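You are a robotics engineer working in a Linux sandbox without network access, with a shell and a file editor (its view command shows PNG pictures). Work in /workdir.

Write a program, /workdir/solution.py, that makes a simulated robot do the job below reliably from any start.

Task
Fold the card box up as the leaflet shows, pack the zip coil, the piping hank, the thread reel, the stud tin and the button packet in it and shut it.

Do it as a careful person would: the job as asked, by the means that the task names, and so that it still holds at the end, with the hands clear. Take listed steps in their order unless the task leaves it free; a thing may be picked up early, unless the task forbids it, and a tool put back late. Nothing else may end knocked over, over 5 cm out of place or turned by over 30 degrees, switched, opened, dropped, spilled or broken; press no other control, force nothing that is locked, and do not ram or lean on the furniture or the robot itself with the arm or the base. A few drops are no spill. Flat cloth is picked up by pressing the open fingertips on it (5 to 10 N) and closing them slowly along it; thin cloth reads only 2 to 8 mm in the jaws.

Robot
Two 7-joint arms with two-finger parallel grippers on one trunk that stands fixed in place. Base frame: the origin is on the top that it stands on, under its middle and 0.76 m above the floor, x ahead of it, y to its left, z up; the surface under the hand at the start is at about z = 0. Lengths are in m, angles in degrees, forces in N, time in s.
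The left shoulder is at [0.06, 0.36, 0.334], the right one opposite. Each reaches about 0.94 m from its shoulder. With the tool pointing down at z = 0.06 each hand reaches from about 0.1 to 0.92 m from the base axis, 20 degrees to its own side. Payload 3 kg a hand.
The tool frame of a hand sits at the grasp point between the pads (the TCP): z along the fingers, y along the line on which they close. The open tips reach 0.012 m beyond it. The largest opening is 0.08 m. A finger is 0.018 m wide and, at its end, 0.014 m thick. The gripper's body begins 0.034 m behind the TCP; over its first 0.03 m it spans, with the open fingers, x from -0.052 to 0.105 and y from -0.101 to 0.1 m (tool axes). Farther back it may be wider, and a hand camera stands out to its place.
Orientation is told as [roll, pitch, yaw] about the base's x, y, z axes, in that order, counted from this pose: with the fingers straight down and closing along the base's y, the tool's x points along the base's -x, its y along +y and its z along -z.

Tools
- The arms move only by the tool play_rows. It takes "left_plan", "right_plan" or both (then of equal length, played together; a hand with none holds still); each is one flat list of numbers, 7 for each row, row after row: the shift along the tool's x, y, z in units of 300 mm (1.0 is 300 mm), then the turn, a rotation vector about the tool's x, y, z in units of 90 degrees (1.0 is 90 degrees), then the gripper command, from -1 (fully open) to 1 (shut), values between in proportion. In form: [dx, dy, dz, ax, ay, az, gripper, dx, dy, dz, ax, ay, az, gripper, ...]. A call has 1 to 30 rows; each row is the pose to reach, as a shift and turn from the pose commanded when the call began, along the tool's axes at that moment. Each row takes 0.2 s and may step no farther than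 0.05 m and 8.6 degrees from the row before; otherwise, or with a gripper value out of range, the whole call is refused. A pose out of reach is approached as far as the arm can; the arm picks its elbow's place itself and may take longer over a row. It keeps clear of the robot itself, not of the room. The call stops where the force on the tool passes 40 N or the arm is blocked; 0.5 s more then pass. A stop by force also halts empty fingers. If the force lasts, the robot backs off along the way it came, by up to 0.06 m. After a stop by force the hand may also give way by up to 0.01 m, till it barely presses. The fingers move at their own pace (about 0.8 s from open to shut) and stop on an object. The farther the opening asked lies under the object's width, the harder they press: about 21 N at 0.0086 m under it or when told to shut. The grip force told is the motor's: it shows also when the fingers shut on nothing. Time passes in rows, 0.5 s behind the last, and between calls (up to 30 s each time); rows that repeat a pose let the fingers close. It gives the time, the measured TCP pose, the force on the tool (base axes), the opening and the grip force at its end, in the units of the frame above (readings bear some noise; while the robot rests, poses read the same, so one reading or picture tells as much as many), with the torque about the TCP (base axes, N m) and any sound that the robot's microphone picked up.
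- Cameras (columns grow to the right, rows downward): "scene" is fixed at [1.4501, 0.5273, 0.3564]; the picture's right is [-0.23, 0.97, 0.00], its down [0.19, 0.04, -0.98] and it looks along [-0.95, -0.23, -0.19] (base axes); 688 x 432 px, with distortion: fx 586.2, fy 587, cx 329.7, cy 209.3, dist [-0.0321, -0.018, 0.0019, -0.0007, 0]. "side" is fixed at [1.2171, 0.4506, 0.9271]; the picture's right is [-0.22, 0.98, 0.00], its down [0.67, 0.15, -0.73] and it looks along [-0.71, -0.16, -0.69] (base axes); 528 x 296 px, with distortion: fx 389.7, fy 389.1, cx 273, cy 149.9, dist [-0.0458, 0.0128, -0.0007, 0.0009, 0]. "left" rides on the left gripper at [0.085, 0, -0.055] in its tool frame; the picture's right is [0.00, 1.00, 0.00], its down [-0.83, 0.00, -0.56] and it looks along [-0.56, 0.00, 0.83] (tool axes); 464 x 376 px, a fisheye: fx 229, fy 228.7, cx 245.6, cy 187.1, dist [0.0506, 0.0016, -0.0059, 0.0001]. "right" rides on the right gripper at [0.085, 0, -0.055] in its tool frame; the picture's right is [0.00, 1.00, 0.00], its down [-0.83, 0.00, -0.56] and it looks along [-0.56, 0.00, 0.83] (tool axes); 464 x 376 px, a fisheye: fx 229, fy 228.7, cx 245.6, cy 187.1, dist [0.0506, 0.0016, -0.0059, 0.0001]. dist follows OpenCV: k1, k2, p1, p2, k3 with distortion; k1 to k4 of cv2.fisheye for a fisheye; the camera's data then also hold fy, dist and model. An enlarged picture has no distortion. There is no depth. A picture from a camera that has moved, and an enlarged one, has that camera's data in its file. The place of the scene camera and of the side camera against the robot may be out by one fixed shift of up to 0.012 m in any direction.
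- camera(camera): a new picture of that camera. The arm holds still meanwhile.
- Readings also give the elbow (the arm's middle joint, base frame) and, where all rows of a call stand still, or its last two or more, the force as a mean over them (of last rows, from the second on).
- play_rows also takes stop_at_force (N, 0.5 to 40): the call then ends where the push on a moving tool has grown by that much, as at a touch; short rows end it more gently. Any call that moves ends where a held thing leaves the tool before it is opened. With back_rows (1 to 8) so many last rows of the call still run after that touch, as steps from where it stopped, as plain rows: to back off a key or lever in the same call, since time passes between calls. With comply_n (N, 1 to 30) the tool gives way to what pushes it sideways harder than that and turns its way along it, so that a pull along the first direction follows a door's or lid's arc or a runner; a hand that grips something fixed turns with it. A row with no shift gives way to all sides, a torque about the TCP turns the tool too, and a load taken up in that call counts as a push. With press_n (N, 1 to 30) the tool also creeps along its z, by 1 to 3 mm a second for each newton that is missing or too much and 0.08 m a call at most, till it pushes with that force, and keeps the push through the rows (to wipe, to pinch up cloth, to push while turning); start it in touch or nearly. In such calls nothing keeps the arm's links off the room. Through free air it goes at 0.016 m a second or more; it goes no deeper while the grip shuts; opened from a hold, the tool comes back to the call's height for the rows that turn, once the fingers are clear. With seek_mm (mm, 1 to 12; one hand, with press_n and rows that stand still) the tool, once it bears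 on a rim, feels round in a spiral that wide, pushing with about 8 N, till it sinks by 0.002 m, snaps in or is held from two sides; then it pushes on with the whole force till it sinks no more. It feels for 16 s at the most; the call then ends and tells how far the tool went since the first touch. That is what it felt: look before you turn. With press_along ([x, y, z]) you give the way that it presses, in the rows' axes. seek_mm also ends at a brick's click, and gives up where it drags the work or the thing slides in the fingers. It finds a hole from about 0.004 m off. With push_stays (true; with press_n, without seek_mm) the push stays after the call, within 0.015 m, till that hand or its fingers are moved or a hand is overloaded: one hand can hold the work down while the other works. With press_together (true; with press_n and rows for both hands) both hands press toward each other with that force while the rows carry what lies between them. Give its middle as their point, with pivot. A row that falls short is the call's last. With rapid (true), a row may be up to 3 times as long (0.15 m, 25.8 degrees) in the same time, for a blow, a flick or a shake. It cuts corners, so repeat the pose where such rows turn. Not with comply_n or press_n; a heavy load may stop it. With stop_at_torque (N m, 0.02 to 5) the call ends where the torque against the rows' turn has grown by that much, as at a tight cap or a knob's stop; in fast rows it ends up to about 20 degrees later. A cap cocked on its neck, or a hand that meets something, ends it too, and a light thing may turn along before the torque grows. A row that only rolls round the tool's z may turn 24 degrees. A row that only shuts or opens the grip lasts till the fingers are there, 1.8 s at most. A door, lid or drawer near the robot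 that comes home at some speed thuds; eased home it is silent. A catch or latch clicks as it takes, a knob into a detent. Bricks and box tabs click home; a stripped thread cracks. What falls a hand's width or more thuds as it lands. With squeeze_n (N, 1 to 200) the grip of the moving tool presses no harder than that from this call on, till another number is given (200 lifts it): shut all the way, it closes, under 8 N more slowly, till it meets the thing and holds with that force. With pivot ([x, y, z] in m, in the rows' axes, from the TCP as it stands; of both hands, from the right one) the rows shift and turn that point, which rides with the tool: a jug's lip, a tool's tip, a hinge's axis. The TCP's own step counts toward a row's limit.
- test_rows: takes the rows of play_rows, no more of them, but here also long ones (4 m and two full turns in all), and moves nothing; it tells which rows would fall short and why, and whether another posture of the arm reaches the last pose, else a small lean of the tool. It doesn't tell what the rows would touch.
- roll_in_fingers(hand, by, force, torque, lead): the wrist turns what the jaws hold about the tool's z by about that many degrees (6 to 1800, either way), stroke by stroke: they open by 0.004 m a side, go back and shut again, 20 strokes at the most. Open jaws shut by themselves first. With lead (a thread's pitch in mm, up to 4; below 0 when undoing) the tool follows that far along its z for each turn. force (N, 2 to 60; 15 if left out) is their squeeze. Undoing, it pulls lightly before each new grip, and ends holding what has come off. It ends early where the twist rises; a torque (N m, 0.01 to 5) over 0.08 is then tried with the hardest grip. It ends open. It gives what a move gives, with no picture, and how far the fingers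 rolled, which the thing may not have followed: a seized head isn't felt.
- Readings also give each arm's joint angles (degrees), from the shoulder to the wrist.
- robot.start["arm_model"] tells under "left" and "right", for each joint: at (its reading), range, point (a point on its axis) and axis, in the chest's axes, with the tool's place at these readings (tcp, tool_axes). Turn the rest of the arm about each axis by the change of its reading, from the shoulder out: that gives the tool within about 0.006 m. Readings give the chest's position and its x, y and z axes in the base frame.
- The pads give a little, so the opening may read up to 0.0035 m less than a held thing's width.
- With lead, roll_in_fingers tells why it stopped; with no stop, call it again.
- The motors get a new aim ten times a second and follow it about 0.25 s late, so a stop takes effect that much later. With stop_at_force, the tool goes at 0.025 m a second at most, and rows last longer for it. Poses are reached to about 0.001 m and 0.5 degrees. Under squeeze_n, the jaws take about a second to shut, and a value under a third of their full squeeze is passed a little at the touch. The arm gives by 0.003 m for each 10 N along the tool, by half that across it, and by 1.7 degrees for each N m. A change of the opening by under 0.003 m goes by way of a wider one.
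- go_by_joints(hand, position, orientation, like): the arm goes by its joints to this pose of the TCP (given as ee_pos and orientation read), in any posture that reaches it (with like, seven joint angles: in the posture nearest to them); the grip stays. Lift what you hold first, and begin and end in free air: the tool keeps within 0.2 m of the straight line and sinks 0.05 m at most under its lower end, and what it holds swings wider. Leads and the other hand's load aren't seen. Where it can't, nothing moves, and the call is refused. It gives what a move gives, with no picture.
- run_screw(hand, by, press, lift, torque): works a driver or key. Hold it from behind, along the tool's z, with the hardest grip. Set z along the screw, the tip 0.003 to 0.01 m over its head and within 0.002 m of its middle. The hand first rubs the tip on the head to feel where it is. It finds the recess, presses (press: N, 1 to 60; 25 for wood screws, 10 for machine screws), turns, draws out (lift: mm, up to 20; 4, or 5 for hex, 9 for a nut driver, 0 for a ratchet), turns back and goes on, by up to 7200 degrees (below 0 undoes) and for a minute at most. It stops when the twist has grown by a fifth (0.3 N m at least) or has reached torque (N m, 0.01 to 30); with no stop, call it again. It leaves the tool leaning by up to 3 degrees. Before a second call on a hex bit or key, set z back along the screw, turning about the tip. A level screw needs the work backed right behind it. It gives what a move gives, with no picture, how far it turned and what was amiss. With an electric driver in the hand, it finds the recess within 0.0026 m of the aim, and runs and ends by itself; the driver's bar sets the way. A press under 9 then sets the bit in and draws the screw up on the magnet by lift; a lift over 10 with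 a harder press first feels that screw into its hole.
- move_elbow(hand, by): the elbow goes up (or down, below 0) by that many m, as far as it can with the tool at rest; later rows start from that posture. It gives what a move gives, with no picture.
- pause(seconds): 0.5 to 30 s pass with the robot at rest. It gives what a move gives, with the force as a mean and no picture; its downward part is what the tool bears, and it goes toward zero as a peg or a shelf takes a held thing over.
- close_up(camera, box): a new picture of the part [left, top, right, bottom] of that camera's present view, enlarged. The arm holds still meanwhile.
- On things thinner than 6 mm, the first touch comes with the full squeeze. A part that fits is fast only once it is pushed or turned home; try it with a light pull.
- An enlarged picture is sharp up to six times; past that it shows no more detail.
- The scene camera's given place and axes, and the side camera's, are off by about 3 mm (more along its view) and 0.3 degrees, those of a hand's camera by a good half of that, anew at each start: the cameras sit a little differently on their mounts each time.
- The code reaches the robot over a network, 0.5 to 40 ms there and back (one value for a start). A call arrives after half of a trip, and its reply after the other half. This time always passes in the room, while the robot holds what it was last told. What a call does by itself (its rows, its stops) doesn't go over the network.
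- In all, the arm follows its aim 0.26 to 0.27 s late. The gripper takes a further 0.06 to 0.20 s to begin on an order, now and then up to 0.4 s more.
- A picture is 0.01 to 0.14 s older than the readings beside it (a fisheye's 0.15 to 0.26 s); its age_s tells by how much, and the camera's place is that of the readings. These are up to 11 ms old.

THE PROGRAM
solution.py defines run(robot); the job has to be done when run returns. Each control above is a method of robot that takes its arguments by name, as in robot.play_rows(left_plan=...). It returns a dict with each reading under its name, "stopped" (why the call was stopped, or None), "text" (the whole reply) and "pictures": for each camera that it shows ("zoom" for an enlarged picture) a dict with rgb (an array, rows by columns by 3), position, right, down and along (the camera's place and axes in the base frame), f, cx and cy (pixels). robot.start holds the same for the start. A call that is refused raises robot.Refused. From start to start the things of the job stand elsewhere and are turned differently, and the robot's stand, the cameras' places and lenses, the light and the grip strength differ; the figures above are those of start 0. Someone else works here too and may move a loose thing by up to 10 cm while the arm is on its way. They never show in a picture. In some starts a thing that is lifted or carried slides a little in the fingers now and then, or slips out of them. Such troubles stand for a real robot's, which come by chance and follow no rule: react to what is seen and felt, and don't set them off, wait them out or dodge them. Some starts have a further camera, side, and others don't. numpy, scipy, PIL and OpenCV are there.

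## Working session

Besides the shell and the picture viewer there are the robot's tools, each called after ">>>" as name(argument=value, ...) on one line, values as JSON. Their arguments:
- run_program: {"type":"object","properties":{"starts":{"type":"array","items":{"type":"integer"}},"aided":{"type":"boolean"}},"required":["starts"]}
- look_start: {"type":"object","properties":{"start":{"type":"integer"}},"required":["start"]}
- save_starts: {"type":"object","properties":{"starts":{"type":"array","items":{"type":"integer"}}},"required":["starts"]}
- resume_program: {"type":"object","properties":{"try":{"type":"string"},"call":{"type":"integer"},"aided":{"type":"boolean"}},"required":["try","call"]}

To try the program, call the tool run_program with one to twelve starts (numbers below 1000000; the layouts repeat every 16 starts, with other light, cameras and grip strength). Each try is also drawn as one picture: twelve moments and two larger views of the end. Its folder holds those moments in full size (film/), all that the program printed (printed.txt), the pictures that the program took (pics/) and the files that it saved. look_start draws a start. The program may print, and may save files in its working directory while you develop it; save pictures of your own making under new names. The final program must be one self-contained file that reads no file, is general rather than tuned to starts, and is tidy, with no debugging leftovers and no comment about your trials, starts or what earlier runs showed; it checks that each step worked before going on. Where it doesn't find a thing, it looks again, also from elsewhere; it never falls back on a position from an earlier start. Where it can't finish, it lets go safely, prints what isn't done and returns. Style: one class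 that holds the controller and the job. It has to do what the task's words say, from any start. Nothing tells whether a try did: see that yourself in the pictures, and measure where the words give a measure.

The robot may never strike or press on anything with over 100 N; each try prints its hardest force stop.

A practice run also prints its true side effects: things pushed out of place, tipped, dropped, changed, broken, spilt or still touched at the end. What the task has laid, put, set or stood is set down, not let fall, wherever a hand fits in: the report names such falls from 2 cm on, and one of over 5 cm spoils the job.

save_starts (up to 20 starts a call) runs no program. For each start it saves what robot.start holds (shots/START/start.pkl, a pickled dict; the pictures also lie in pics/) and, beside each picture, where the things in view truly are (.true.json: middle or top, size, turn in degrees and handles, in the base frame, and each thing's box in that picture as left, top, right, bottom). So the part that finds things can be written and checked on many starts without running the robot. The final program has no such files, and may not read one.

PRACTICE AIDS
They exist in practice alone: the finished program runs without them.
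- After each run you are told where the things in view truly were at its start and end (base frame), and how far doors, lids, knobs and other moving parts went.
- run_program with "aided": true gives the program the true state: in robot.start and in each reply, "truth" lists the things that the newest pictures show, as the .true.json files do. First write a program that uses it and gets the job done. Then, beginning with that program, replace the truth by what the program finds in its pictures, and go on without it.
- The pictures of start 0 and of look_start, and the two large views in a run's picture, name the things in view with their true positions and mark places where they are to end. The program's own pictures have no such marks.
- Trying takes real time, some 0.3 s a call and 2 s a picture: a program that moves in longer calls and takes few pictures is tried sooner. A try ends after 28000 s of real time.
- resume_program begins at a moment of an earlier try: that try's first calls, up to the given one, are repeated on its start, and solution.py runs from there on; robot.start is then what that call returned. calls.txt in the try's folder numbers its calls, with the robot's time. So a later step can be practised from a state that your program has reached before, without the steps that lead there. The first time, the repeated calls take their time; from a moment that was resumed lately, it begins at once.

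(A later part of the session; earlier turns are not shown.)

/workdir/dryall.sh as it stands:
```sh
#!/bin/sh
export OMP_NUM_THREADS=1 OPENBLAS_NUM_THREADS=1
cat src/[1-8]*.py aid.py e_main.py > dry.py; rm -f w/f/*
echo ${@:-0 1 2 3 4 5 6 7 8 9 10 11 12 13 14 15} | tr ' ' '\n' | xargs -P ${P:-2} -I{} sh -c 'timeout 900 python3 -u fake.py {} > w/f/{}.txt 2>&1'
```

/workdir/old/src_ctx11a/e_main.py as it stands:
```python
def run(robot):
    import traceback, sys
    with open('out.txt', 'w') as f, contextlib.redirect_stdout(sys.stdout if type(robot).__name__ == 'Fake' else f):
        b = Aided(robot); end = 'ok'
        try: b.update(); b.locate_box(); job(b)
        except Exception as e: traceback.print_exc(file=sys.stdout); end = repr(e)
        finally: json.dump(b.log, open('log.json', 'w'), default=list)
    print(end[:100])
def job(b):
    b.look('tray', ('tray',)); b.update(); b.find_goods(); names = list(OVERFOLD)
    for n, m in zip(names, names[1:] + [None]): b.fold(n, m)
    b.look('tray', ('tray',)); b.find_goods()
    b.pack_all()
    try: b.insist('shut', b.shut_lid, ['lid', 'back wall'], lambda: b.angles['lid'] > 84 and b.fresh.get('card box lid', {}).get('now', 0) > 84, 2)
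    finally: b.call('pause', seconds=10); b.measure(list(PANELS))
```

```bash
cd /workdir && cat src/4_motion.py
```

```text
# -------------------------------------------------------------------------------------------------------- controller

LATTICE = np.stack(np.meshgrid(np.arange(0.12, 0.47, 0.015), np.arange(0.07, 0.54, 0.015), np.arange(-186, 241, 6),
                               indexing="ij"), -1)


class BoxPacker:
    """The controller and the job. A stopped move raises InterruptedError, a step that can't be done RuntimeError."""

    def __init__(self, robot):
        self.robot = robot
        self.readings = dict(robot.start)
        self.aim = {hand: self.pose(hand) for hand in HANDS}
        self.opening = {hand: min(self.readings[f"{hand}_grip_width"], 0.08) for hand in HANDS}
        self.taken = {hand: self.joints(hand) for hand in HANDS}
        self.random = np.random.default_rng(0)
        self.busy, self.gripping, self.shunned, self.heard = [], {}, [], ""
        self.place, self.locked, self.rolls = None, False, 0
        self.angles = dict.fromkeys(PANELS, 0.0)
        self.leaflet = self.leaflet_foot = self.tray = np.eye(3), -9 * X, np.zeros(3), np.zeros(3)
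        self.tray_place, self.table_edge = None, np.inf
        self.goods, self.packed, self.unseen = {}, {}, set()
        self.mounts, self.mount_play, self.tints = np.zeros((len(CAMERAS), 6)), MOUNT_PLAY, np.zeros((len(CAMERAS), 4), np.float32)

    # ------------------------------------------------------------------------------------------ readings and moves

    def call(self, control, **arguments):
        reply = getattr(self.robot, control)(**arguments)
        self.readings.update(reply)
        self.heard += "".join(line for line in reply["text"].splitlines() if line.startswith("heard"))
        return reply

    def pose(self, hand):
        rotation = Rotation.from_euler("xyz", self.readings[f"{hand}_orientation"], degrees=True).as_matrix() @ DOWN
        return np.array(self.readings[f"{hand}_ee_pos"]), rotation

    def joints(self, hand):
        return np.radians(SIGNS[hand] * self.readings[f"{hand}_joint angles"] + OFFSETS)

    def force(self, hand):
        return np.array(self.readings[f"{hand}_force"])

    def on_table(self, point, rotation=np.eye(3)):
        """A pose given in the box's frame, in the base frame."""
        frame, origin = place_frame(self.place)
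        return origin + frame @ point, frame @ rotation

    def play(self, hand, rows, **options):
        """Plays rows of (point, rotation, opening). Card may slip from the jaws unheeded unless they have taken it."""
        while rows:
            part, (origin, axes) = rows[:30], self.aim[hand]
            plan = [np.r_[axes.T @ (p - origin) / 0.3, Rotation.from_matrix(axes.T @ r).as_rotvec() / (np.pi / 2), 1 - w / 0.04]
                    for p, r, w in part]
            reply = self.call("play_rows", **{f"{hand}_plan": np.concatenate(plan).tolist()}, **options)
            stop = reply["stopped"] or ("out of reach" if "out of reach" in reply["text"] else "")
            self.aim[hand], self.opening[hand], rows = part[-1][:2], part[-1][2], rows[30:]
            if stop:
                self.aim.update({h: self.pose(h) for h in HANDS if h == hand or "force" in stop})
                self.shunned += [(hand, self.taken[hand])] * (stop == "out of reach")
                slip = re.search(r"row (\d+).*left the tool", stop)
                if not slip or hand in self.gripping:
                    raise InterruptedError(stop)
                rows = part[max(int(slip[1]) - 2, 0):] + rows

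    def move(self, hand, *stops, step=0.04, **options):
        """Goes straight from stop to stop; each is a point or a dict of `point`, `rotation`, `opening`, `step`."""
        (point, rotation), opening, rows = self.aim[hand], self.opening[hand], []
        for stop in stops:
            stop = stop if isinstance(stop, dict) else dict(point=stop)
            goal, facing, opening = stop.get("point", point), stop.get("rotation", rotation), stop.get("opening", opening)
            spin = Rotation.from_matrix(rotation.T @ facing).as_rotvec()
            count = max(1, int(np.ceil(max(norm(goal - point) / stop.get("step", step), np.degrees(norm(spin)) / 8))))
            rows += [(point + (goal - point) * k, rotation @ Rotation.from_rotvec(spin * k).as_matrix(), opening)
                     for k in np.arange(1, count + 1) / count]
            point, rotation = goal, facing
        self.play(hand, rows, **options)

    def grip(self, hand, opening, rows=4, **options):
        self.play(hand, [(*self.aim[hand], opening)] * rows, **options)

    def push(self, hand, way, newtons, step, ease=False):
        """Creeps along a way until the hand pushes with that force, or back if it may ease; tells whether it does."""
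        for _ in range(6):
            missing = newtons + self.force(hand) @ way
            if ease and missing < -3:
                self.move(hand, self.aim[hand][0] + way * missing / 4000, step=step)
                return True
            if missing < 1.5 + 0.04 * newtons:
                return True
            self.move(hand, self.aim[hand][0] + way * np.clip(missing / 3000, 0.001, 0.0035), step=step)
        return False

    def take(self, hand, rows=5, squeeze=200):
        """Shuts the jaws and gives the width of what they hold."""
        self.gripping[hand] = 0.08
        self.grip(hand, 0, rows, squeeze_n=squeeze)
        self.gripping[hand] = np.clip(self.readings[f"{hand}_grip_width"] + 0.009, 0.03, 0.08)
        return self.readings[f"{hand}_grip_width"]

    def release(self, hand):
        if hand in self.gripping:
            self.grip(hand, self.gripping[hand], 3, squeeze_n=200)
            del self.gripping[hand]

    def let_go(self):
        """Opens what grips and lifts the hands that are at work, the one that came last first."""
        while self.busy:
            hand = self.busy.pop()
            for aside in (0, 0, 0.02, 0.04):
                with contextlib.suppress(InterruptedError):
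                    self.release(hand)
                    point = self.pose(hand)[0]
                    point += aside * unit((point - FOOT[OTHER[hand]]) * [1, 1, 0])
                    self.move(hand, dict(point=point + Z * 0.003, step=0.004), above(point))
                    break

    # -------------------------------------------------------------------------------------------------- clearances

    def room_for_spheres(self, centres, radii):
        """Clearance of spheres on a forearm or hand from the leaflet, the tray, the robot's pole and its feet."""
        x, y, z = np.moveaxis(centres, -1, 0)
        room = np.minimum(block_distance(centres, self.leaflet) - 0.01, block_distance(centres, self.tray))
        room = np.minimum(room, np.hypot(x + 0.11 * z, y) - np.interp(z, [0.16, 0.17, 0.38, 0.45], [0.075, 0.04, 0.04, 0.065]))
        to_foot = np.sqrt((x - FOOT["left"][0]) ** 2 + (np.abs(y) - FOOT["left"][1]) ** 2 + np.maximum(z - 0.12, 0) ** 2)
        walls = np.minimum(np.minimum(x + 0.21, 0.85 - x), np.minimum(y + 0.53, 0.85 - y))
        return (np.minimum(np.minimum(room, to_foot - 0.107), walls) - radii).min(-1)

    def room_for_arm(self, hand, spheres, blocks):
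        """Clearance of an arm from the room, both shoulders and the tall parts of the box."""
        links = ARM & ~PALM
        room = np.minimum(self.room_for_spheres(spheres[..., ARM, :], RADII[ARM]), (spheres[..., links, 2] - RADII[links]).min(-1) - 0.07)
        room = np.minimum(room, sphere_gap(spheres[..., WRIST, :], RADII[WRIST], spheres[..., SHOULDER, :], RADII[SHOULDER]) + 0.006)
        shoulder = FOOT[OTHER[hand]] + np.outer((0.17, 0.25, 0.333), Z)
        room = np.minimum(room, sphere_gap(spheres[..., ARM, :], RADII[ARM], shoulder, np.full(3, 0.06)))
        for block in blocks:
            room = np.minimum(room, (block_distance(spheres[..., links, :], block) - RADII[links]).min(-1))
        return room

    @staticmethod
    def card_blocks(place, states, least_height=0.0):
        frame, origin = place_frame(place)
        return [(frame @ r, origin + frame @ s, low, high) for state in states for r, s, low, high in raised_blocks(state).values()
                if s[2] + np.maximum(r[2] * low, r[2] * high).sum() > least_height]

    def overhang(self, places, rim):
        """How far the box's weight lies beyond a safe line inside the table's left edge."""
        s = np.sin(np.radians(places[..., 2]))
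        weight = np.maximum(-0.04 * s, -0.08 * s) if rim[:, 0].min() < -0.25 else np.maximum(0.035, -0.07 * s)
        return places[..., 1] + weight + 0.035 - self.table_edge

    def supported(self, job, places):
        """Whether the spots of the box on which a job presses lie on the table."""
        spots = places[..., 1:2] + np.array(job.get("pressed", (0,))) * np.sin(np.radians(places[..., 2:]))
        return (spots < self.table_edge - 0.003).all(-1) | ("pressed" not in job)

    def room_for_box(self, places, rim, leeway=0.0):
        """Clearance of the card's rim at the places. What lies flat passes under the robot's foot and pole."""
        yaw = np.radians(places[..., 2:])
        c, s = np.cos(yaw), np.sin(yaw)
        x, y = places[..., :1] + c * rim[:, 0] - s * rim[:, 1], places[..., 1:2] + s * rim[:, 0] + c * rim[:, 1]
        ground = np.stack([x, y, 0 * x], -1)
        room = np.minimum(block_distance(ground, self.leaflet_foot), block_distance(ground + np.outer(rim[:, 2], Z), self.tray))
        up = rim[:, 2] > 0.008
        behind, aside = FOOT["left"][0] - x[..., up], y[..., up] - FOOT["left"][1]
        to_foot = np.hypot(behind - np.clip(behind, 0, 0.1), aside + 0.004) - 0.094
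        room[..., up] = np.minimum(room[..., up], np.minimum(to_foot, np.hypot(x[..., up], y[..., up]) - 0.055))
        return np.minimum(np.minimum(room, x + 0.22).min(-1), leeway - self.overhang(places, rim))

    # ---------------------------------------------------------------------------------------------------- postures

    def postures(self, hand, options, place, blocks, step=9.0, most=60, avoid=None):
        """Postures that carry a hand through options of a bundle: arrays of clearance, merit, option and joint path."""
        if not options["options"]:
            return None
        frame, origin = place_frame(place)
        points, rotations = origin + options["points"] @ frame.T, frame @ options["rotations"]
        palm = points[..., None, :] + SPHERES[PALM, 1:4] @ np.swapaxes(rotations, -1, -2)
        room = np.minimum(self.room_for_spheres(palm, RADII[PALM]),
                          self.room_for_spheres(tip_spheres(points, rotations, options["width"]), 0.012)).min(1)
        if avoid is not None:
            pressed = (points[:, -1, 1] < self.table_edge - 0.015) | (options["width"] == 0.08)
            apart = sphere_gap(palm[:, -1, None, None], RADII[PALM], avoid[..., WRIST, :], RADII[WRIST]).min(2).max(1)
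            room = np.where(pressed, np.minimum(room, apart), -1)
        wrist = norm(points - 0.207 * rotations[..., 2] - FOOT[hand] - 0.333 * Z).min(1)
        rank = np.minimum(room, 0.018) + options["merit"] + 0.3 * np.minimum(wrist - 0.3, 0)
        chosen = [i for i in np.argsort(-rank) if room[i] > -0.003 and wrist[i] > 0.19][:most]
        if not chosen:
            return None
        joints, index = solve_arm(hand, points[chosen, 0], rotations[chosen, 0], step)
        index, (low, high) = np.array(chosen)[index], LIMITS[hand]
        clear, path = np.minimum(room[index], 0.018), np.zeros((len(index), 0, 7))
        for k in range(points.shape[1]):
            if not len(index):
                return None
            if k:
                joints, miss = follow(hand, joints, points[index, k], rotations[index, k])
                clear = np.where(miss > 0.003, -1, clear)
            slack = np.minimum(joints - low, high - joints)
            slack[:, 3] = np.minimum(2 * slack[:, 3], -0.6 - joints[:, 3])
            clear = np.minimum(clear, np.minimum(0.15 * (slack.min(1) - 0.06), self.room_for_arm(hand, arm_spheres(hand, joints), blocks)))
            path, good = np.concatenate([path, joints[:, None]], 1), clear > -0.003
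            joints, index, clear, path = joints[good], index[good], clear[good], path[good]
        if not len(index):
            return None
        start = path[:, 0]
        merit = (options["merit"][index] - 0.004 * start[:, 2] ** 2 - 0.002 * np.abs(start[:, 4]) - 0.008 * (np.abs(start[:, 1]) < 0.1)
                 - 0.001 * np.abs(start - self.joints(hand)).sum(1) + self.random.normal(0, 0.0005, len(index)))
        for posture in (q for name, q in self.shunned if name == hand):
            clear[np.abs(start - posture).max(1) < 0.2] = -0.002
        return clear, merit, index, path

    def plan_hand(self, hand, work, hold, place, job):
        """The best postures for `hand` to do the work while the other one holds, or keeps away if `hold` is None."""
        other, states = OTHER[hand], job["states"]
        blocks = self.card_blocks(place, states, 0.075)
        found = self.postures(hand, work, place, [] if job.get("moves with the lid") else blocks)
        if found is None:
            return None
        clear, merit, index, path = found
        best = []
        for i in np.argsort(-clear - merit):
            if len(best) < 10 and all(np.abs(path[i, 0] - path[j, 0]).max() > 0.45 for j in best):
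                best.append(i)
        spheres = arm_spheres(hand, path[best])
        if hold is None:
            idle = np.vstack([self.joints(other), PARKED[other]])
            room = np.minimum(self.room_in_passing(other, idle, self.card_blocks(place, states)) + 0.01, 0.018)
            partner = room, np.r_[0.006, 0, 0, 0], None, idle[:, None]
        else:
            partner = self.postures(other, hold, place, blocks, 15.0, 36, spheres)
            if partner is None:
                return None
        partner_spheres, plan = arm_spheres(other, partner[3]), None
        for i, poses in zip(best, spheres):
            both, alive = np.minimum(partner[0], clear[i]), np.arange(len(partner[0]))
            for pose, k in [(pose, -1) for pose in poses[::-1]] + [(poses[k and -1], k) for k in range(partner[3].shape[1] - 1)]:
                alive = alive[both[alive] + merit[i] + partner[1][alive] > (plan["score"] if plan else -0.1)]
                if len(alive):
                    both[alive] = np.minimum(both[alive], sphere_gap(partner_spheres[alive, k], RADII, pose, RADII))
            score = both[alive] + merit[i] + partner[1][alive] + 5 * np.minimum(both[alive], 0)
            if len(alive) and (plan is None or score.max() > plan["score"]):
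                j = alive[score.argmax()]
                plan = dict(score=score.max(), clear=both[j], hand=hand, work=work["options"][index[i]],
                            hold=hold and hold["options"][partner[2][j]], postures={hand: path[i, 0], other: partner[3][j, 0]})
        return plan

    def plan_job(self, job, place):
        if not self.supported(job, place):
< truncated lines 249-270 >
...16)]
        room = np.minimum(room, np.minimum(self.room_for_spheres(tips, 0.016), (centres[..., 2] - radii).min(-1) - 0.045))
        for block in blocks:
            room = np.minimum(room, (block_distance(centres, block) - radii).min(-1) - 0.01)
        return room

    def wish(self, hand, joints, target):
        """A posture worth trying next: the hand shifted, the arm parked, or something on the way to the target."""
        kind, noise = self.random.integers(6), self.random.normal(0, 1, 7)
        if kind < 2:
            tool = joint_frames(hand, joints[None])[:, 7]
            joints = follow(hand, joints[None], tool[:, :3, 3] + 0.08 * noise[:3] + 0.1 * kind * Z, tool[:, :3, :3])[0][0]
        elif kind == 2:
            joints = np.r_[PARKED[hand][self.random.integers(len(PARKED[hand]))][:6], (joints[6] + target[6]) / 2]
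        else:
            joints = joints + (target - joints) * self.random.uniform(0, 1.2) + 0.2 * (kind - 3) * noise
        return np.clip(joints, LIMITS[hand][0] + 0.1, LIMITS[hand][1] - 0.1)

    def route(self, goal, direct):
        """Pairs of postures that lead to a goal with one arm moving at a time, found by growing a tree from either end."""
        ends, blocks = np.array([[self.joints(hand) for hand in HANDS], goal]), self.card_blocks(self.place, [self.angles])
        rooms = np.array([[self.room_in_passing(HANDS[i], end[i:i + 1], blocks, end[1 - i])[0] for i in (0, 1)] for end in ends])

        def advance(pair, i, posture):
            line = np.linspace(pair[i], posture, int(np.abs(posture - pair[i]).max() / 0.06) + 2)
            need = (rooms[:, i] + 0.03 * np.abs(line[:, None] - ends[:, i]).max(2)).min(1) - 0.003
            free = self.room_in_passing(HANDS[i], line, blocks, pair[1 - i]) > np.minimum(need, 0.012)
            moved = pair.copy()
            moved[i] = line[-1 if free.all() else max(free.argmin() - 2, 0)]
            return moved

        def join(a, b):
            for i in (0, 1):
                middle = advance(a, i, b[i])
                if (middle[i] == b[i]).all() and (advance(middle, 1 - i, b[1 - i]) == b).all():
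                    return [middle, b]
            return None

        trees, path = [[[end]] for end in ends], [*ends] if direct and join(*ends) else None
        for attempt in range(1200 * (rooms[1].min() > -0.01)):
            if path:
                break
            grown, met, i = trees[attempt % 2], trees[1 - attempt % 2], self.random.integers(2)
            branch = grown[int(len(grown) * self.random.uniform() ** 0.6)] if attempt % 10 > 1 else grown[0]
            node = advance(branch[-1], i, self.wish(HANDS[i], branch[-1][i], met[0][0][i]))
            if np.abs(node - branch[-1]).max() > 0.15 and abs(node[i, 1]) > 0.1:
                grown.append(branch + [node])
                for nearest in [min(met, key=lambda b: np.abs(b[-1] - node).sum()), met[self.random.integers(len(met))]]:
                    if not path and join(*(node, nearest[-1])[::-1 if attempt % 2 else 1]):
                        path = (grown[-1] + nearest[::-1])[::-1 if attempt % 2 else 1]
        route, at = path and [path[0]], 0
        while path and at < len(path) - 1:
            for k in range(len(path) - 1 if direct or at else 1, at, -1):
                steps = join(path[at], path[k])
                if steps:
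                    break
            route, at = route + (steps or [path[k]]), k
        return route

    @staticmethod
    def legs(hand, start, goal):
        """Splits a move by joints so that the tool keeps near a straight line in each leg."""
        for count in itertools.count(1):
            track = joint_frames(hand, np.linspace(start, goal, 8 * count + 1))[:, 7, :3, 3]
            parts = [track[8 * i:8 * i + 9] for i in range(count)]
            if all(norm(p - np.linspace(p[0], p[-1], 9)).max() < 0.12 and p[:, 2].min() > p[[0, -1], 2].min() - 0.03 for p in parts):
                break
        choices = [[start + (goal - start) * (i + d) / count for d in (0, -0.15, 0.15, -0.3, 0.3)] for i in range(1, count)]
        return [next((q for q in c if abs(q[1]) > 0.1), c[0]) for c in choices] + [goal]

    def travel(self, hand, start, goal):
        """Moves one arm by its joints and tells whether it kept to the way."""
        for posture in self.legs(hand, start, goal):
            tool = joint_frames(hand, posture)[7]
            try:
                reply = self.call("go_by_joints", hand=hand, position=tool[:3, 3].tolist(),
                                  orientation=Rotation.from_matrix(tool[:3, :3] @ DOWN).as_euler("xyz", degrees=True).tolist(),
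                                  like=(SIGNS[hand] * (np.degrees(posture) - OFFSETS)).tolist())
            except self.robot.Refused:
                return False
            self.aim[hand] = self.pose(hand) if reply["stopped"] else (tool[:3, 3], tool[:3, :3])
            if reply["stopped"] or np.abs(self.joints(hand) - posture).max() > 0.25:
                return False
        return True

    def take_postures(self, goals):
        """Brings both arms to their postures; where one refuses or strays, a new route is found from there."""
        self.taken = goals
        for attempt in range(4):
            route = self.route([goals[hand] for hand in HANDS], attempt == 0)
            if route is None:
                break
            if all(self.travel(hand, a[i], b[i]) for a, b in zip(route, route[1:]) for i, hand in enumerate(HANDS)
                   if np.abs(b[i] - a[i]).max() > 0.01):
                return True
        self.shunned += list(goals.items())
        return False

    def hover(self, hands, spot, height, yaws=range(0, 360, 30)):
        """Brings one of the hands to look down on a spot of the table; gives that hand, or None."""
        shifts = [np.zeros(3)] + [turn(Z, a) @ X * r for a in range(0, 360, 60) for r in (0.06, 0.12)]
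        options = [option([(np.r_[spot[:2], height - 0.03] + shift, turn(Z, yaw) @ DOWN)],
                          -0.1 * norm(shift) - 0.1 * max(shift @ turn(Z, yaw)[:, 0], 0)) for yaw in yaws for shift in shifts]
        plan = self.plan_alone(options, 0.08, hands)
        return plan["hand"] if plan and self.take_postures(plan["postures"]) else None

    # --------------------------------------------------------------------------------------------- placing the box

    def box_ways(self):
        """The cost of sliding the box to each place of the lattice, and a function that gives the way there."""
        rim, nodes = card_rim(self.angles), LATTICE.reshape(-1, 3)
        leeway = max(self.overhang(self.place, rim) + 0.006, 0)
        room = np.concatenate([self.room_for_box(part, rim, leeway) for part in np.array_split(nodes, 20)])
        least = min(self.room_for_box(self.place, rim, leeway) - 0.004, 0.002)
        toll = np.where(room > least, 1 + 300 * np.maximum(0.012 - room, 0), np.inf)
        grid, links = np.arange(len(nodes)).reshape(LATTICE.shape[:3]), []
        for step in [s for s in itertools.product((-1, 0, 1), repeat=3) if s > (0, 0, 0)]:
            a, b = (grid[tuple(slice(max(k * d, 0), n + min(k * d, 0)) for d, n in zip(step, grid.shape))].ravel() for k in (1, -1))
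            cost = place_span(nodes[a], nodes[b]) * (toll[a] + toll[b]) / 2
            links.append(np.c_[a, b, cost][np.isfinite(cost)])
        near = np.flatnonzero((place_span(nodes, self.place) < 0.03) & np.isfinite(toll))
        links.append(np.c_[np.full(len(near), len(nodes)), near, (place_span(nodes[near], self.place) + 1e-6) * toll[near]])
        a, b, cost = np.vstack(links).T
        graph = sparse.csr_matrix((cost, (a.astype(int), b.astype(int))), shape=(len(nodes) + 1,) * 2)
        costs, previous = dijkstra(graph, directed=False, indices=len(nodes), return_predecessors=True)

        def way_to(node):
            way = []
            while node != len(nodes):
                way, node = [nodes[node]] + way, previous[node]
            way, kept = np.array([self.place] + way), [0]
            rooms = np.minimum(self.room_for_box(way, rim, leeway), 0.011) - 0.001
            while kept[-1] < len(way) - 1:
                at = kept[-1]
                kept.append(next(k for k in range(len(way) - 1, at, -1) if k == at + 1 or (
                    self.room_for_box(place_line(way[at], way[k], 0.012), rim, leeway) > np.interp(
                        np.linspace(at, k, len(place_line(way[at], way[k], 0.012))), np.arange(len(way)), rooms)).all()))
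            return np.vstack([way[:1]] + [place_line(way[a], way[b], 0.03)[1:] for a, b in zip(kept, kept[1:])])

        return costs[:-1], way_to

    def ease(self, job, places):
        """A quick guess at how well the arms can do a job at the places."""
        pairs = [(work, hold) for work, hold in job["pairs"] if work["options"] and (hold is None or hold["options"])]
        if not pairs:
            return np.zeros(len(places))
        work, hold = pairs[len(pairs) // 2]
        spots = [b["points"][:, 1:, :2].mean(0) for b in (work, hold or work)]
        yaw = np.radians(places[:, 2:])
        spots = [np.stack([places[:, :1] + np.cos(yaw) * s[:, 0] - np.sin(yaw) * s[:, 1],
                           places[:, 1:2] + np.sin(yaw) * s[:, 0] + np.cos(yaw) * s[:, 1], 0 * yaw * s[:, 0]], -1) for s in spots]
        to_foot = [norm(s - FOOT["left"]).min(1) for s in spots]
        free = sum(np.minimum(block_distance(s, self.leaflet_foot).min(1), 0.1) for s in spots)
        leftwards = (spots[0].mean(1) - spots[1].mean(1)) @ (0.5, 0.85, 0)
        return 0.5 * free + np.max([np.minimum(to_foot[a], 0.32) + np.minimum(to_foot[1 - a], 0.22) + 0.25 * s * leftwards
                                    for a, s in ((0, 1), (1, -1))], 0)

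    def find_place(self, job, rim, ahead):
        """The way to a place where the job, and if possible the jobs ahead, can be done with room to spare."""
        costs, way_to = self.box_ways()
        low, high = job.get("yaws", (-999, 999))
        places = LATTICE.reshape(-1, 3)
        nodes = np.flatnonzero(np.isfinite(costs) & (places[:, 2] > low) & (places[:, 2] < high) & self.supported(job, places + 0.004 * Y))
        room = np.concatenate([self.room_for_box(part, rim) for part in np.array_split(places[nodes], 20)])
        nodes, room = nodes[room > 0.007], room[room > 0.007]
        places = places[nodes]
        promise = self.ease(job, places) + sum(0.5 * self.ease(j, places) for j in ahead) + np.minimum(room, 0.025) - 0.12 * costs[nodes]
        best, best_worth = None, 0.0
        for attempt in range(min(90, len(places))):
            i = promise.argmax()
            span = place_span(places, places[i])
            promise -= np.where(span < 0.03, 1, 0.02 * np.exp(-span / 0.08))
            plan = self.plan_job(job, places[i])
            worth = plan and min(plan["clear"], room[i], 0.012) * (1 + sum(
                j.get("yaws", (-999,))[0] < places[i, 2] and self.plan_job(j, places[i]) is not None for j in ahead))
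            if plan and worth > best_worth:
                best, best_worth = nodes[i], worth
            if best_worth >= np.interp(attempt, [0, 12, 30, 60], [0.011 * (1 + len(ahead)), 0.011, 0.008, 0.004]):
                break
        return None if best is None else way_to(best)

    def slide_box(self, way):
        """Slides the box along a way, in as many grips as that takes."""
        for _ in range(4):
            grips = grip_options(self.angles)
            for count in sorted({len(way), 2 * len(way) // 3 + 1, len(way) // 3 + 1, 3, 2} & set(range(2, len(way) + 1)))[::-1]:
                frames = [place_frame(place) for place in way[:count]]
                plan = self.plan_alone([option([(o + f @ g["pose"][0], f @ g["pose"][1]) for f, o in frames], g["merit"], grip=g)
                                        for g in grips], 0.04)
                if plan:
                    break
            else:
                break
            if not self.take_postures(plan["postures"]):
                continue
            if not self.confirm_place():
                break
            with contextlib.suppress(InterruptedError):
                self.drag(plan["hand"], plan["work"]["grip"], way[1:count])
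            self.let_go()
            self.measure()
            if count == len(way) or place_span(self.place, way[count - 1]) > 0.03:
                break
            way = np.vstack([self.place, way[count:]])

    def drag(self, hand, grip, places):
        point, rotation = self.on_table(*grip["pose"])
        self.busy.append(hand)
        self.move(hand, dict(point=above(point), rotation=rotation, opening=grip["width"]), squeeze_n=200)
        if "floor" in grip["panels"]:
            self.move(hand, point + Z * 0.012, dict(point=point + Z * 0.001, step=0.004), dict(point=point - Z * 0.002, step=0.001))
            self.push(hand, -Z, 6, 0.001)
            self.gripping[hand] = 0.08
            self.grip(hand, SLOT_SPAN - 0.008, 6, squeeze_n=12)
            held = abs(self.readings[f"{hand}_grip_width"] - SLOT_SPAN) < 0.003
        else:
            self.move(hand, point, step=0.02)
            held = self.take(hand, squeeze=15) > 0.001
        if held and len(places):
            sunk = self.aim[hand][0] - point
            try:
                self.move(hand, *[dict(point=o + f @ grip["pose"][0] + sunk, rotation=f @ grip["pose"][1])
                                  for f, o in map(place_frame, places)], step=0.014)
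            finally:
                point, rotation = self.pose(hand)
                frame = rotation @ grip["pose"][1].T
                yaw = np.degrees(np.arctan2(frame[1, 0], frame[0, 0]))
                self.place = np.r_[(point - frame @ grip["pose"][0])[:2], (yaw - places[-1, 2] + 180) % 360 - 180 + places[-1, 2]]

    def stage(self, make_job, ahead=(), arms=True):
        """Brings the box and both arms to where a job can be done, and gives the plan for it."""
        for attempt in range(8):
            job = make_job()
            rim = np.unique(np.vstack([card_rim(state) for state in job["states"] + [self.angles]]).round(4), axis=0)
            low, high = job.get("yaws", (-999, 999))
            fits = self.room_for_box(self.place, rim) > 0.001 and low - 10 < self.place[2] < high + 10
            plan = self.plan_job(job, self.place) if fits else None
            if plan is None or plan["clear"] < (0.005 if attempt == 0 else 0.001):
                way = self.find_place(job, rim, [make() for make in ahead] if attempt == 0 else [])
                if way is None and plan is None:
                    break
                if way is not None:
                    self.slide_box(way)
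                    if place_span(self.place, way[0]) > 0.003:
                        continue
            if plan and (not arms or self.take_postures(plan["postures"]) and self.confirm_place()):
                return plan
        raise RuntimeError("no place was found at which both hands reach the box")
```

```bash
cd /workdir && cat src/5_look.py aid.py e_main.py; nproc; (./dryall.sh 0 4 > /dev/null 2>&1 &)
```

```text
    # ----------------------------------------------------------------------------------------------------- looking

    def obstructions(self, things):
        """Spheres round the robot and, if asked, round tray and goods: centres and radii."""
        parts = [(self.tray[1] + TRAY_RIM @ self.tray[0].T - 0.007 * Z, [0.009] * len(TRAY_RIM))] * things
        parts += [(np.r_[self.whereabouts(name)[:2], 0.016][None], [0.034]) for name in {**self.goods, **self.packed} if things]
        for hand in HANDS:
            parts += [(arm_spheres(hand, self.joints(hand)), RADII),
                      (tip_spheres(*self.pose(hand), self.readings[f"{hand}_grip_width"]), [0.015, 0.018] * 2),
                      (FOOT[hand] + [(0, 0, 0.01), (-0.07, 0, 0.01), (0, 0, 0.09), (-0.06, 0, 0.08)], [0.095, 0.1, 0.08, 0.085])]
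        return map(np.concatenate, zip(*parts))

    def picture(self, camera, around):
        """A new picture; that of the scene camera is enlarged round the given points, or whole if there are none."""
        if camera in HANDS:
            return self.call("camera", camera=camera)["pictures"][camera]
        scene = mounted(self.robot.start["pictures"]["scene"], self.mounts[0])
        size = scene["rgb"].shape[1::-1]
        pixels = np.array([(0, 0), size]) if around is None else project(scene, around)
        box = np.r_[np.clip(pixels.min(0) - 20, 0, np.subtract(size, 60)), np.clip(pixels.max(0) + 20, 60, size)]
        return self.call("close_up", camera="scene", box=box.round().astype(int).tolist())["pictures"]["zoom"]

    def view(self, camera, around=None, things=True):
        i = CAMERAS.index(camera)
        view = mounted(dict(self.picture(camera, around), camera=camera, tint=self.tints[i]), self.mounts[i])
        shades = colours(cv2.GaussianBlur(view["rgb"].astype(np.float32), (0, 0), 0.7))
        return dict(view, maps=np.dstack([shades, free_range(view, *self.obstructions(things))]).astype(np.float32))

    def whereabouts(self, name):
        """A thing's place on the table. That of a packed thing is kept in the box's frame."""
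        if name in self.goods:
            return self.goods[name]
        return np.r_[self.on_table(self.packed[name] * [1, 1, 0])[0][:2], self.packed[name][2] + self.place[2]]

    def box_views(self, cameras=CAMERAS):
        return [self.view(camera, placed(card_rim(self.angles), self.place[None])[0]) for camera in cameras]

    def doubts(self, names):
        """By how many degrees each panel may have turned; the named ones have just been worked on."""
        fast = SPRUNG["inner wall"] if self.locked else ()
        loose = [name for name in ORDER[1:] if abs(self.angles[name]) > 3 or name == "lid" and self.angles["back wall"] > 3]
        jutting = [name for name in EARS if self.angles[PANELS[name][0]] > 50 > self.angles[name]]
        return np.array([0.3 if name in fast else 35 if name in names else 15 if name in jutting else 5 if name in loose else
                         1 if name in ("front wall", "back wall", "lid") else 0.3 for name in ORDER[1:]])

    def track(self, views, names=()):
        """Finds the box and the angles of its panels in the views; tells whether they bear it out."""
        doubts = np.r_[0.005, 0.005, 3, self.doubts(names)]
        guesses = [self.angles] + [{**self.angles, **dict(zip(lineage("tuck"), guess))} for guess in LID_GUESSES * ("lid" in names)]

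        def match(place, angles):
            return match_card(views, np.r_[place, [angles[name] for name in ORDER[1:]]], doubts, self.mounts, self.mount_play)

        def best(matches):
            return max(matches, key=lambda found: found[3][1] - 0.3 * found[3][0])

        found = best(match(self.place, angles) for angles in guesses)
        for spread, doubtful in (((0.04, 0.04, 20), 0.48), ((0.13, 0.13, 60), 0.48), ((0.22, 0.22, 100), 0.4)):
            if found[3][1] < doubtful * found[3][0]:
                found = best([found] + [match(search(functools.partial(overlap, views, card_surface(angles)), self.place, spread, 3000)[0], angles)
                                        for angles in guesses])
        state, mounts, covariance, (seen, borne) = found
        self.quality = borne / max(seen, 1), seen, borne, np.sqrt(covariance.diagonal())
        if borne < max(0.4 * seen, 15):
            return False
        self.mounts, self.mount_play = mounts, covariance[len(state):, len(state):] + MOUNT_PLAY / 5000
        self.place, self.unseen = state[:3], [name for name in names if covariance.diagonal()[ORDER.index(name) + 2] > 25 and name not in (*CHAINS["front wall"], "tuck")]
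        self.angles.update({name: angle for name, angle, doubt in zip(ORDER[1:], state[3:].tolist(), doubts[3:]) if doubt > 1})
        return True

    def measure(self, names=(), cameras=CAMERAS):
        """Finds the box anew after the named panels were worked on. Where a doubt is left, a free hand looks from above."""
        names = [*names, *(name for name in EARS if PANELS[name][0] in names and not self.angles["front wall"] > 20)]
        names += ["lid", "tuck"] * ("back wall" in names) + [name for wall in CHAINS if wall in names for name in CHAINS[wall]]
        found = self.track(self.box_views(cameras), names)
        for attempt in range(3):
            if found and (self.busy or attempt or not self.unseen):
                return
            if self.busy:
                raise InterruptedError("the box is out of sight")
            self.hover(HANDS[attempt % 2:], self.on_table(-0.05 * X)[0], 0.24 + 0.04 * attempt)
            found = self.track(self.box_views(), names) or found
        if not found:
            raise RuntimeError("the box was lost from sight")

    def confirm_place(self):
        """Whether the box still lies as it did when the arms were planned."""
        place, angles = self.place, dict(self.angles)
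        self.measure()
        return place_span(place, self.place) < 0.006 and all(abs(angles[name] - self.angles[name]) < 15 for name in angles)

    def learn_tint(self, view):
        points = placed(grid_points(np.linspace(-0.05, 0.05, 9), np.linspace(-0.06, 0.06, 9), CARD), self.place[None])[0]
        values = sample(view, project(view, points))
        shown = values[:, 3] > norm(points - view["origin"])
        view["tint"][:3] += np.median(values[shown, :3], 0) if shown.sum() > 8 else 0

    def find_leaflet(self, views):
        place, score = seek(views, LEAFLET, (0.35, 0, 180), (0.25, 0.25, 70), 2000)
        frame, origin = place_frame(place)
        self.leaflet = frame @ turn(X, 60), origin, np.array([-0.21, 0, -0.004]), np.array([0.21, 0.305, 0.004])
        self.leaflet_foot = frame, origin, np.array([-0.21, 0, -1]), np.array([0.21, 0.19, 1])
        return score > 0.1

    def find_blank(self):
        """Finds blank, leaflet and table's edge, and learns from the blank's known outline how the cameras sit."""
        scene, views = self.view("scene"), []
        scene["tint"][:3] = np.median(scene["maps"][..., :3], (0, 1)) - ROOM_TINT
        self.place = seek([scene], BLANK, (0.3, 0.2, 0), (0.25, 0.3, 180), 1500)[0]
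        self.learn_tint(scene)
        self.find_leaflet([scene])
        for hand, yaws in (("left", (-30, 0, 30)), ("left", range(90, 271, 30)), ("right", range(0, 360, 30))):
            self.hover((hand,), self.on_table(-0.05 * X)[0], 0.27, yaws)
            views += self.box_views((hand, "scene"))
            self.learn_tint(views[-2])
            if hand == "left":
                self.place = seek(views[::2], BLANK, self.place, (0.1, 0.1, 180), 300)[0]
                self.find_leaflet([scene, *views[::2]])
        doubts = np.r_[0.02, 0.02, 5, np.full(len(ORDER) - 1, 0.01)]
        state, self.mounts, covariance, (seen, borne) = fit_card(views, np.r_[self.place, 0 * doubts[3:]], doubts, 0 * self.mounts, MOUNT_PLAY,
                                                                 (0.012, 0.012, 0.008, 0.005, 0.003, 0.002, 0.0015, 0.0015))
        self.place, self.mount_play = state[:3], 4 * covariance[len(state):, len(state):]
        self.quality = borne / max(seen, 1), seen, borne
        edge, score = seek(views[:4:2], TABLE_EDGE, (0.35, self.place[1] + 0.3, 0), (0, 0.25, 0))
        self.table_edge = edge[1] + 0.004
        return borne > 0.4 * seen and score > 0.04 and self.find_leaflet([mounted(scene, self.mounts[0]), *views[::2]])

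    def find_thing(self, name, views, centre, spread):
        """Looks for a thing within that distance of the centre, notes it as packed or loose, and tells whether it is there."""
        place, score = seek(views, LOOKS[name], np.r_[centre[:2], 0], (spread, spread, 90 * bool(GOODS[name][1])), 300 + int(2e5 * spread ** 2))
        self.score = score
        if score < (0.34 if spread < 0.03 else 0.55 if len(views) == 1 else 0.42):
            return False
        spot = np.r_[(place - self.place)[:2] @ turn(Z, self.place[2])[:2, :2], place[2] - self.place[2]]
        inside = abs(spot[0]) < 0.07 and abs(spot[1]) < 0.085
        (self.goods if inside else self.packed).pop(name, None)
        (self.packed if inside else self.goods)[name] = spot if inside else place
        return True

    def look_over(self, names, spot, height):
        """Looks for the things round a spot of the table; gives the views and the things that they don't show."""
        self.hover(("left",), spot, height)
        around = placed(frame_points(0.17, 0.17, 0.02, 0.3), spot[None])[0]
        views = [self.view(camera, around, False) for camera in ("left", "scene")]
        return views, [name for name in names if not any(self.find_thing(name, views[:count], spot, 0.2) for count in (2, 1))]

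    def find_goods(self, names):
        """Looks for the things from above the tray, and for those that are missing from elsewhere; gives the tray's views."""
        tray, box = self.tray[1], place_frame(self.place)[1]
        views, names = self.look_over(names, tray, 0.22)
        spots = [(self.whereabouts(name) * [1, 1, 0], 0.17) for name in names] + [(box, 0.22), (tray, 0.16), ((tray + box) / 2, 0.3)]
        while names and spots:
            names = self.look_over(names, *spots.pop(0))[1]
        if names:
            raise RuntimeError(f"the {names[0]} wasn't found")
        return views

    def set_tray(self, place):
        self.tray_place = place
        self.tray = *place_frame(place), np.array([-0.08, -0.135, -0.05]), np.array([0.08, 0.135, 0.033])

    def find_tray(self, views, guess):
        self.set_tray(search(functools.partial(rim_contrast, views), guess, (0.02, 0.02, 4), 6000)[0])

    def survey(self):
        for _ in range(3):
            if self.find_blank():
                break
        else:
            raise RuntimeError("the blank and the leaflet weren't found")
        scene = self.view("scene")
        coil = seek([scene], LOOKS["zip coil"], (0.5, 0.2, 0), (0.3, 0.4, 0), 12000)[0]
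        self.goods = {name: seek([scene], LOOKS[name], coil, (0.22, 0.22, 90 * bool(GOODS[name][1])), 8000)[0] for name in GOODS}
        self.set_tray(np.mean(list(self.goods.values()), 0) * [1, 1, 0])
        views = self.find_goods(GOODS)
        self.find_tray(views, np.r_[np.mean([self.whereabouts(name) for name in GOODS], 0)[:2], self.whereabouts("piping hank")[2] + 90])

import json, time, pickle, traceback, sys
np.set_printoptions(suppress=True)
NAMES = {n: 'card box ' + n.replace('wing', 'lid wing').replace('tuck', 'lid flap') for n in PANELS}
class Aided(BoxPacker):
    def __init__(s, robot):
        s.T = {}; s.fresh = {}; s.pics = {}; s.n = 0; s.log = []; s.calls = 0; s.t0 = time.process_time(); super().__init__(robot); s.note(robot.start)
    def note(s, r):
        s.log.append({k: v for k, v in r.items() if k.startswith(('left_', 'right_')) or k == 'time'})
        tr = r.get('truth')
        for t in (tr['things'] if isinstance(tr, dict) else tr or []): s.T[t['name']] = t; s.fresh[t['name']] = t
        for l in r.get('text', '').split('\n'):
            if 'out of reach' in l or 'heard' in l and l != 'heard: click': print('!!', l[:170])
        if r.get('stopped') and 'changed by as much' not in r['stopped']: print('STOP #%d' % s.calls, r['stopped'][:85])
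    def call(s, control, **k):
        if control not in ('camera', 'close_up'): s.fresh = {}; s.pics = {}
        s.calls += 1
        try: r = super().call(control, **k)
        except s.robot.Refused as e: print('REF', end=' '); s.log.append(dict(refused=k, now={h: s.readings[h+'_joint angles'] for h in HANDS}, text=str(e))); raise
        s.note(r); s.log[-1]['call'] = control; s.log[-1]['like'] = k.get('like')
        if control in ('camera', 'close_up'): s.pics.update(r.get('pictures', {}))
        return r
    def truth(s):
        if 'card box' not in s.fresh: return s.place, {}
        b = s.T['card box']; yaw = b['yaw']-90; ref = s.place[2]
        A = {n: s.fresh[m]['now'] for n in PANELS for m in (NAMES[n],) if m in s.fresh and 'now' in s.fresh[m]}
        return np.array([*b['centre'][:2], (yaw-ref+180) % 360-180+ref]), A
    def save(s, tag, place=None, angles=None):
        s.n += 1
        pics = {k: dict(v, rgb=cv2.imencode('.png', v['rgb'])[1].tobytes()) for k, v in s.pics.items()}
        if pics: pickle.dump(dict(tag=tag, pics=pics, truth=s.fresh, place=s.place if place is None else place, angles=dict(angles or s.angles), mounts=s.mounts, play=s.mount_play, tints=s.tints, locked=s.locked, goods=s.goods, packed=s.packed, tray=s.tray, leaflet=s.leaflet, foot=s.leaflet_foot, edge=s.table_edge,
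            readings={k: v for k, v in s.readings.items() if k.startswith(('left_', 'right_', 'time'))}), open('look%03d.pkl' % s.n, 'wb'))
    def state(s, A=None): return ' '.join('%s:%.0f' % (''.join(w[0] for w in n.split()).upper() if ' ' in n else n, a) for n, a in (A or s.angles).items() if abs(a) > 1)
    def track(s, views, names=()):
        place, angles = s.place, dict(s.angles); ok = super().track(views, names); s.save('measure ' + ','.join(names), place, angles)
        P, A = s.truth(); bad = {n: a for n, a in A.items() if abs(a - s.angles[n]) > 5}; e = (s.place - P) * [1000, 1000, 1]
        if names or bad or not ok or np.abs(e).max() > 3.5 or place_span(place, s.place) > .006:
            print('   L%d #%d t=%.0f' % (s.n, s.calls, s.readings['time']), 'q%.2f' % s.quality[0], '' if ok else 'LOST', s.state() if names else '', s.place.round(3), 'moved %.0f' % (1000*place_span(place, s.place)), *(['ERR', e.round()] if np.abs(e).max() > 3.5 else []), *(['TRUE', s.state(bad) or bad] if bad else []), *(['UNSEEN', s.unseen] if s.unseen else []))
        return ok
    def find_thing(s, name, views, centre, spread):
        ok = super().find_thing(name, views, centre, spread); t = s.fresh.get(name)
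        if spread < .1 or not ok: s.save('thing ' + name)
        e = 1000*norm(s.whereabouts(name)[:2] - t['centre'][:2]) if t and ok else -1
        if not ok or e > 3.5 or s.score < .45: print('   L%d' % s.n, name, ok, 'score %.2f err %.0f' % (s.score, e), 'packed' * (name in s.packed))
        return ok
    def survey(s):
        super().survey(); s.save('survey'); t = s.T.get('notions tray', {})
        print('survey', s.place.round(3), s.truth()[0].round(3), 'q%.2f' % s.quality[0], 'edge %.3f' % s.table_edge, 'tray', s.tray[1].round(3), t.get('centre'), 'leaf', s.leaflet[1].round(3), 'cpu=%.0f' % (time.process_time()-s.t0))
    def peak(s, plan, cams=None):
        h = plan['hand']; F = place_frame(s.place)[0].T
        for c in cams or (h, 'scene'): s.picture(c, placed(card_rim(s.angles), s.place[None])[0])
        s.save('peak'); P, A = s.truth()
        print('   L%d peak F' % s.n, (F@s.force(h)).round(1), 'H', (F@s.force(OTHER[h])).round(1), 'w', s.readings[h+'_grip_width'], s.state(A) if A else '', (P - s.place).round(3))
    def take(s, hand, *a, **k):
        w = super().take(hand, *a, **k)
        if w > .03 and w < .07 or w < .001: print('   grip', w)
        return w
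    def stage(s, *a, **k):
        p = super().stage(*a, **k); ori = lambda R: Rotation.from_matrix(R@DOWN).as_euler('xyz', degrees=True).round()
        print('  #%d %s works, clear %.3f' % (s.calls, p['hand'], p['clear']), ori(p['work']['poses'][1][1]), *(('hold', p['hold']['poses'][1][0].round(3), ori(p['hold']['poses'][1][1])) if p['hold'] else ())); return p
    def slide_box(s, way): print('  slide', way[0].round(3), '->', way[-1].round(3), 'room %.3f' % s.room_for_box(way, card_rim(s.angles)).min(), 'cpu=%.0f' % (time.process_time()-s.t0)); super().slide_box(way)
def run(robot):
    with open('out.txt', 'w', buffering=1) as f, contextlib.redirect_stdout(sys.stdout if type(robot).__name__ == 'Fake' else f):
        b = Aided(robot)
        try: b.run()
        except Exception as e: traceback.print_exc(file=sys.stdout)
        finally: json.dump(b.log, open('log.json', 'w'), default=list)
    if type(robot).__name__ != 'Fake': print(open('out.txt').read().splitlines()[-1][:90])
2
```

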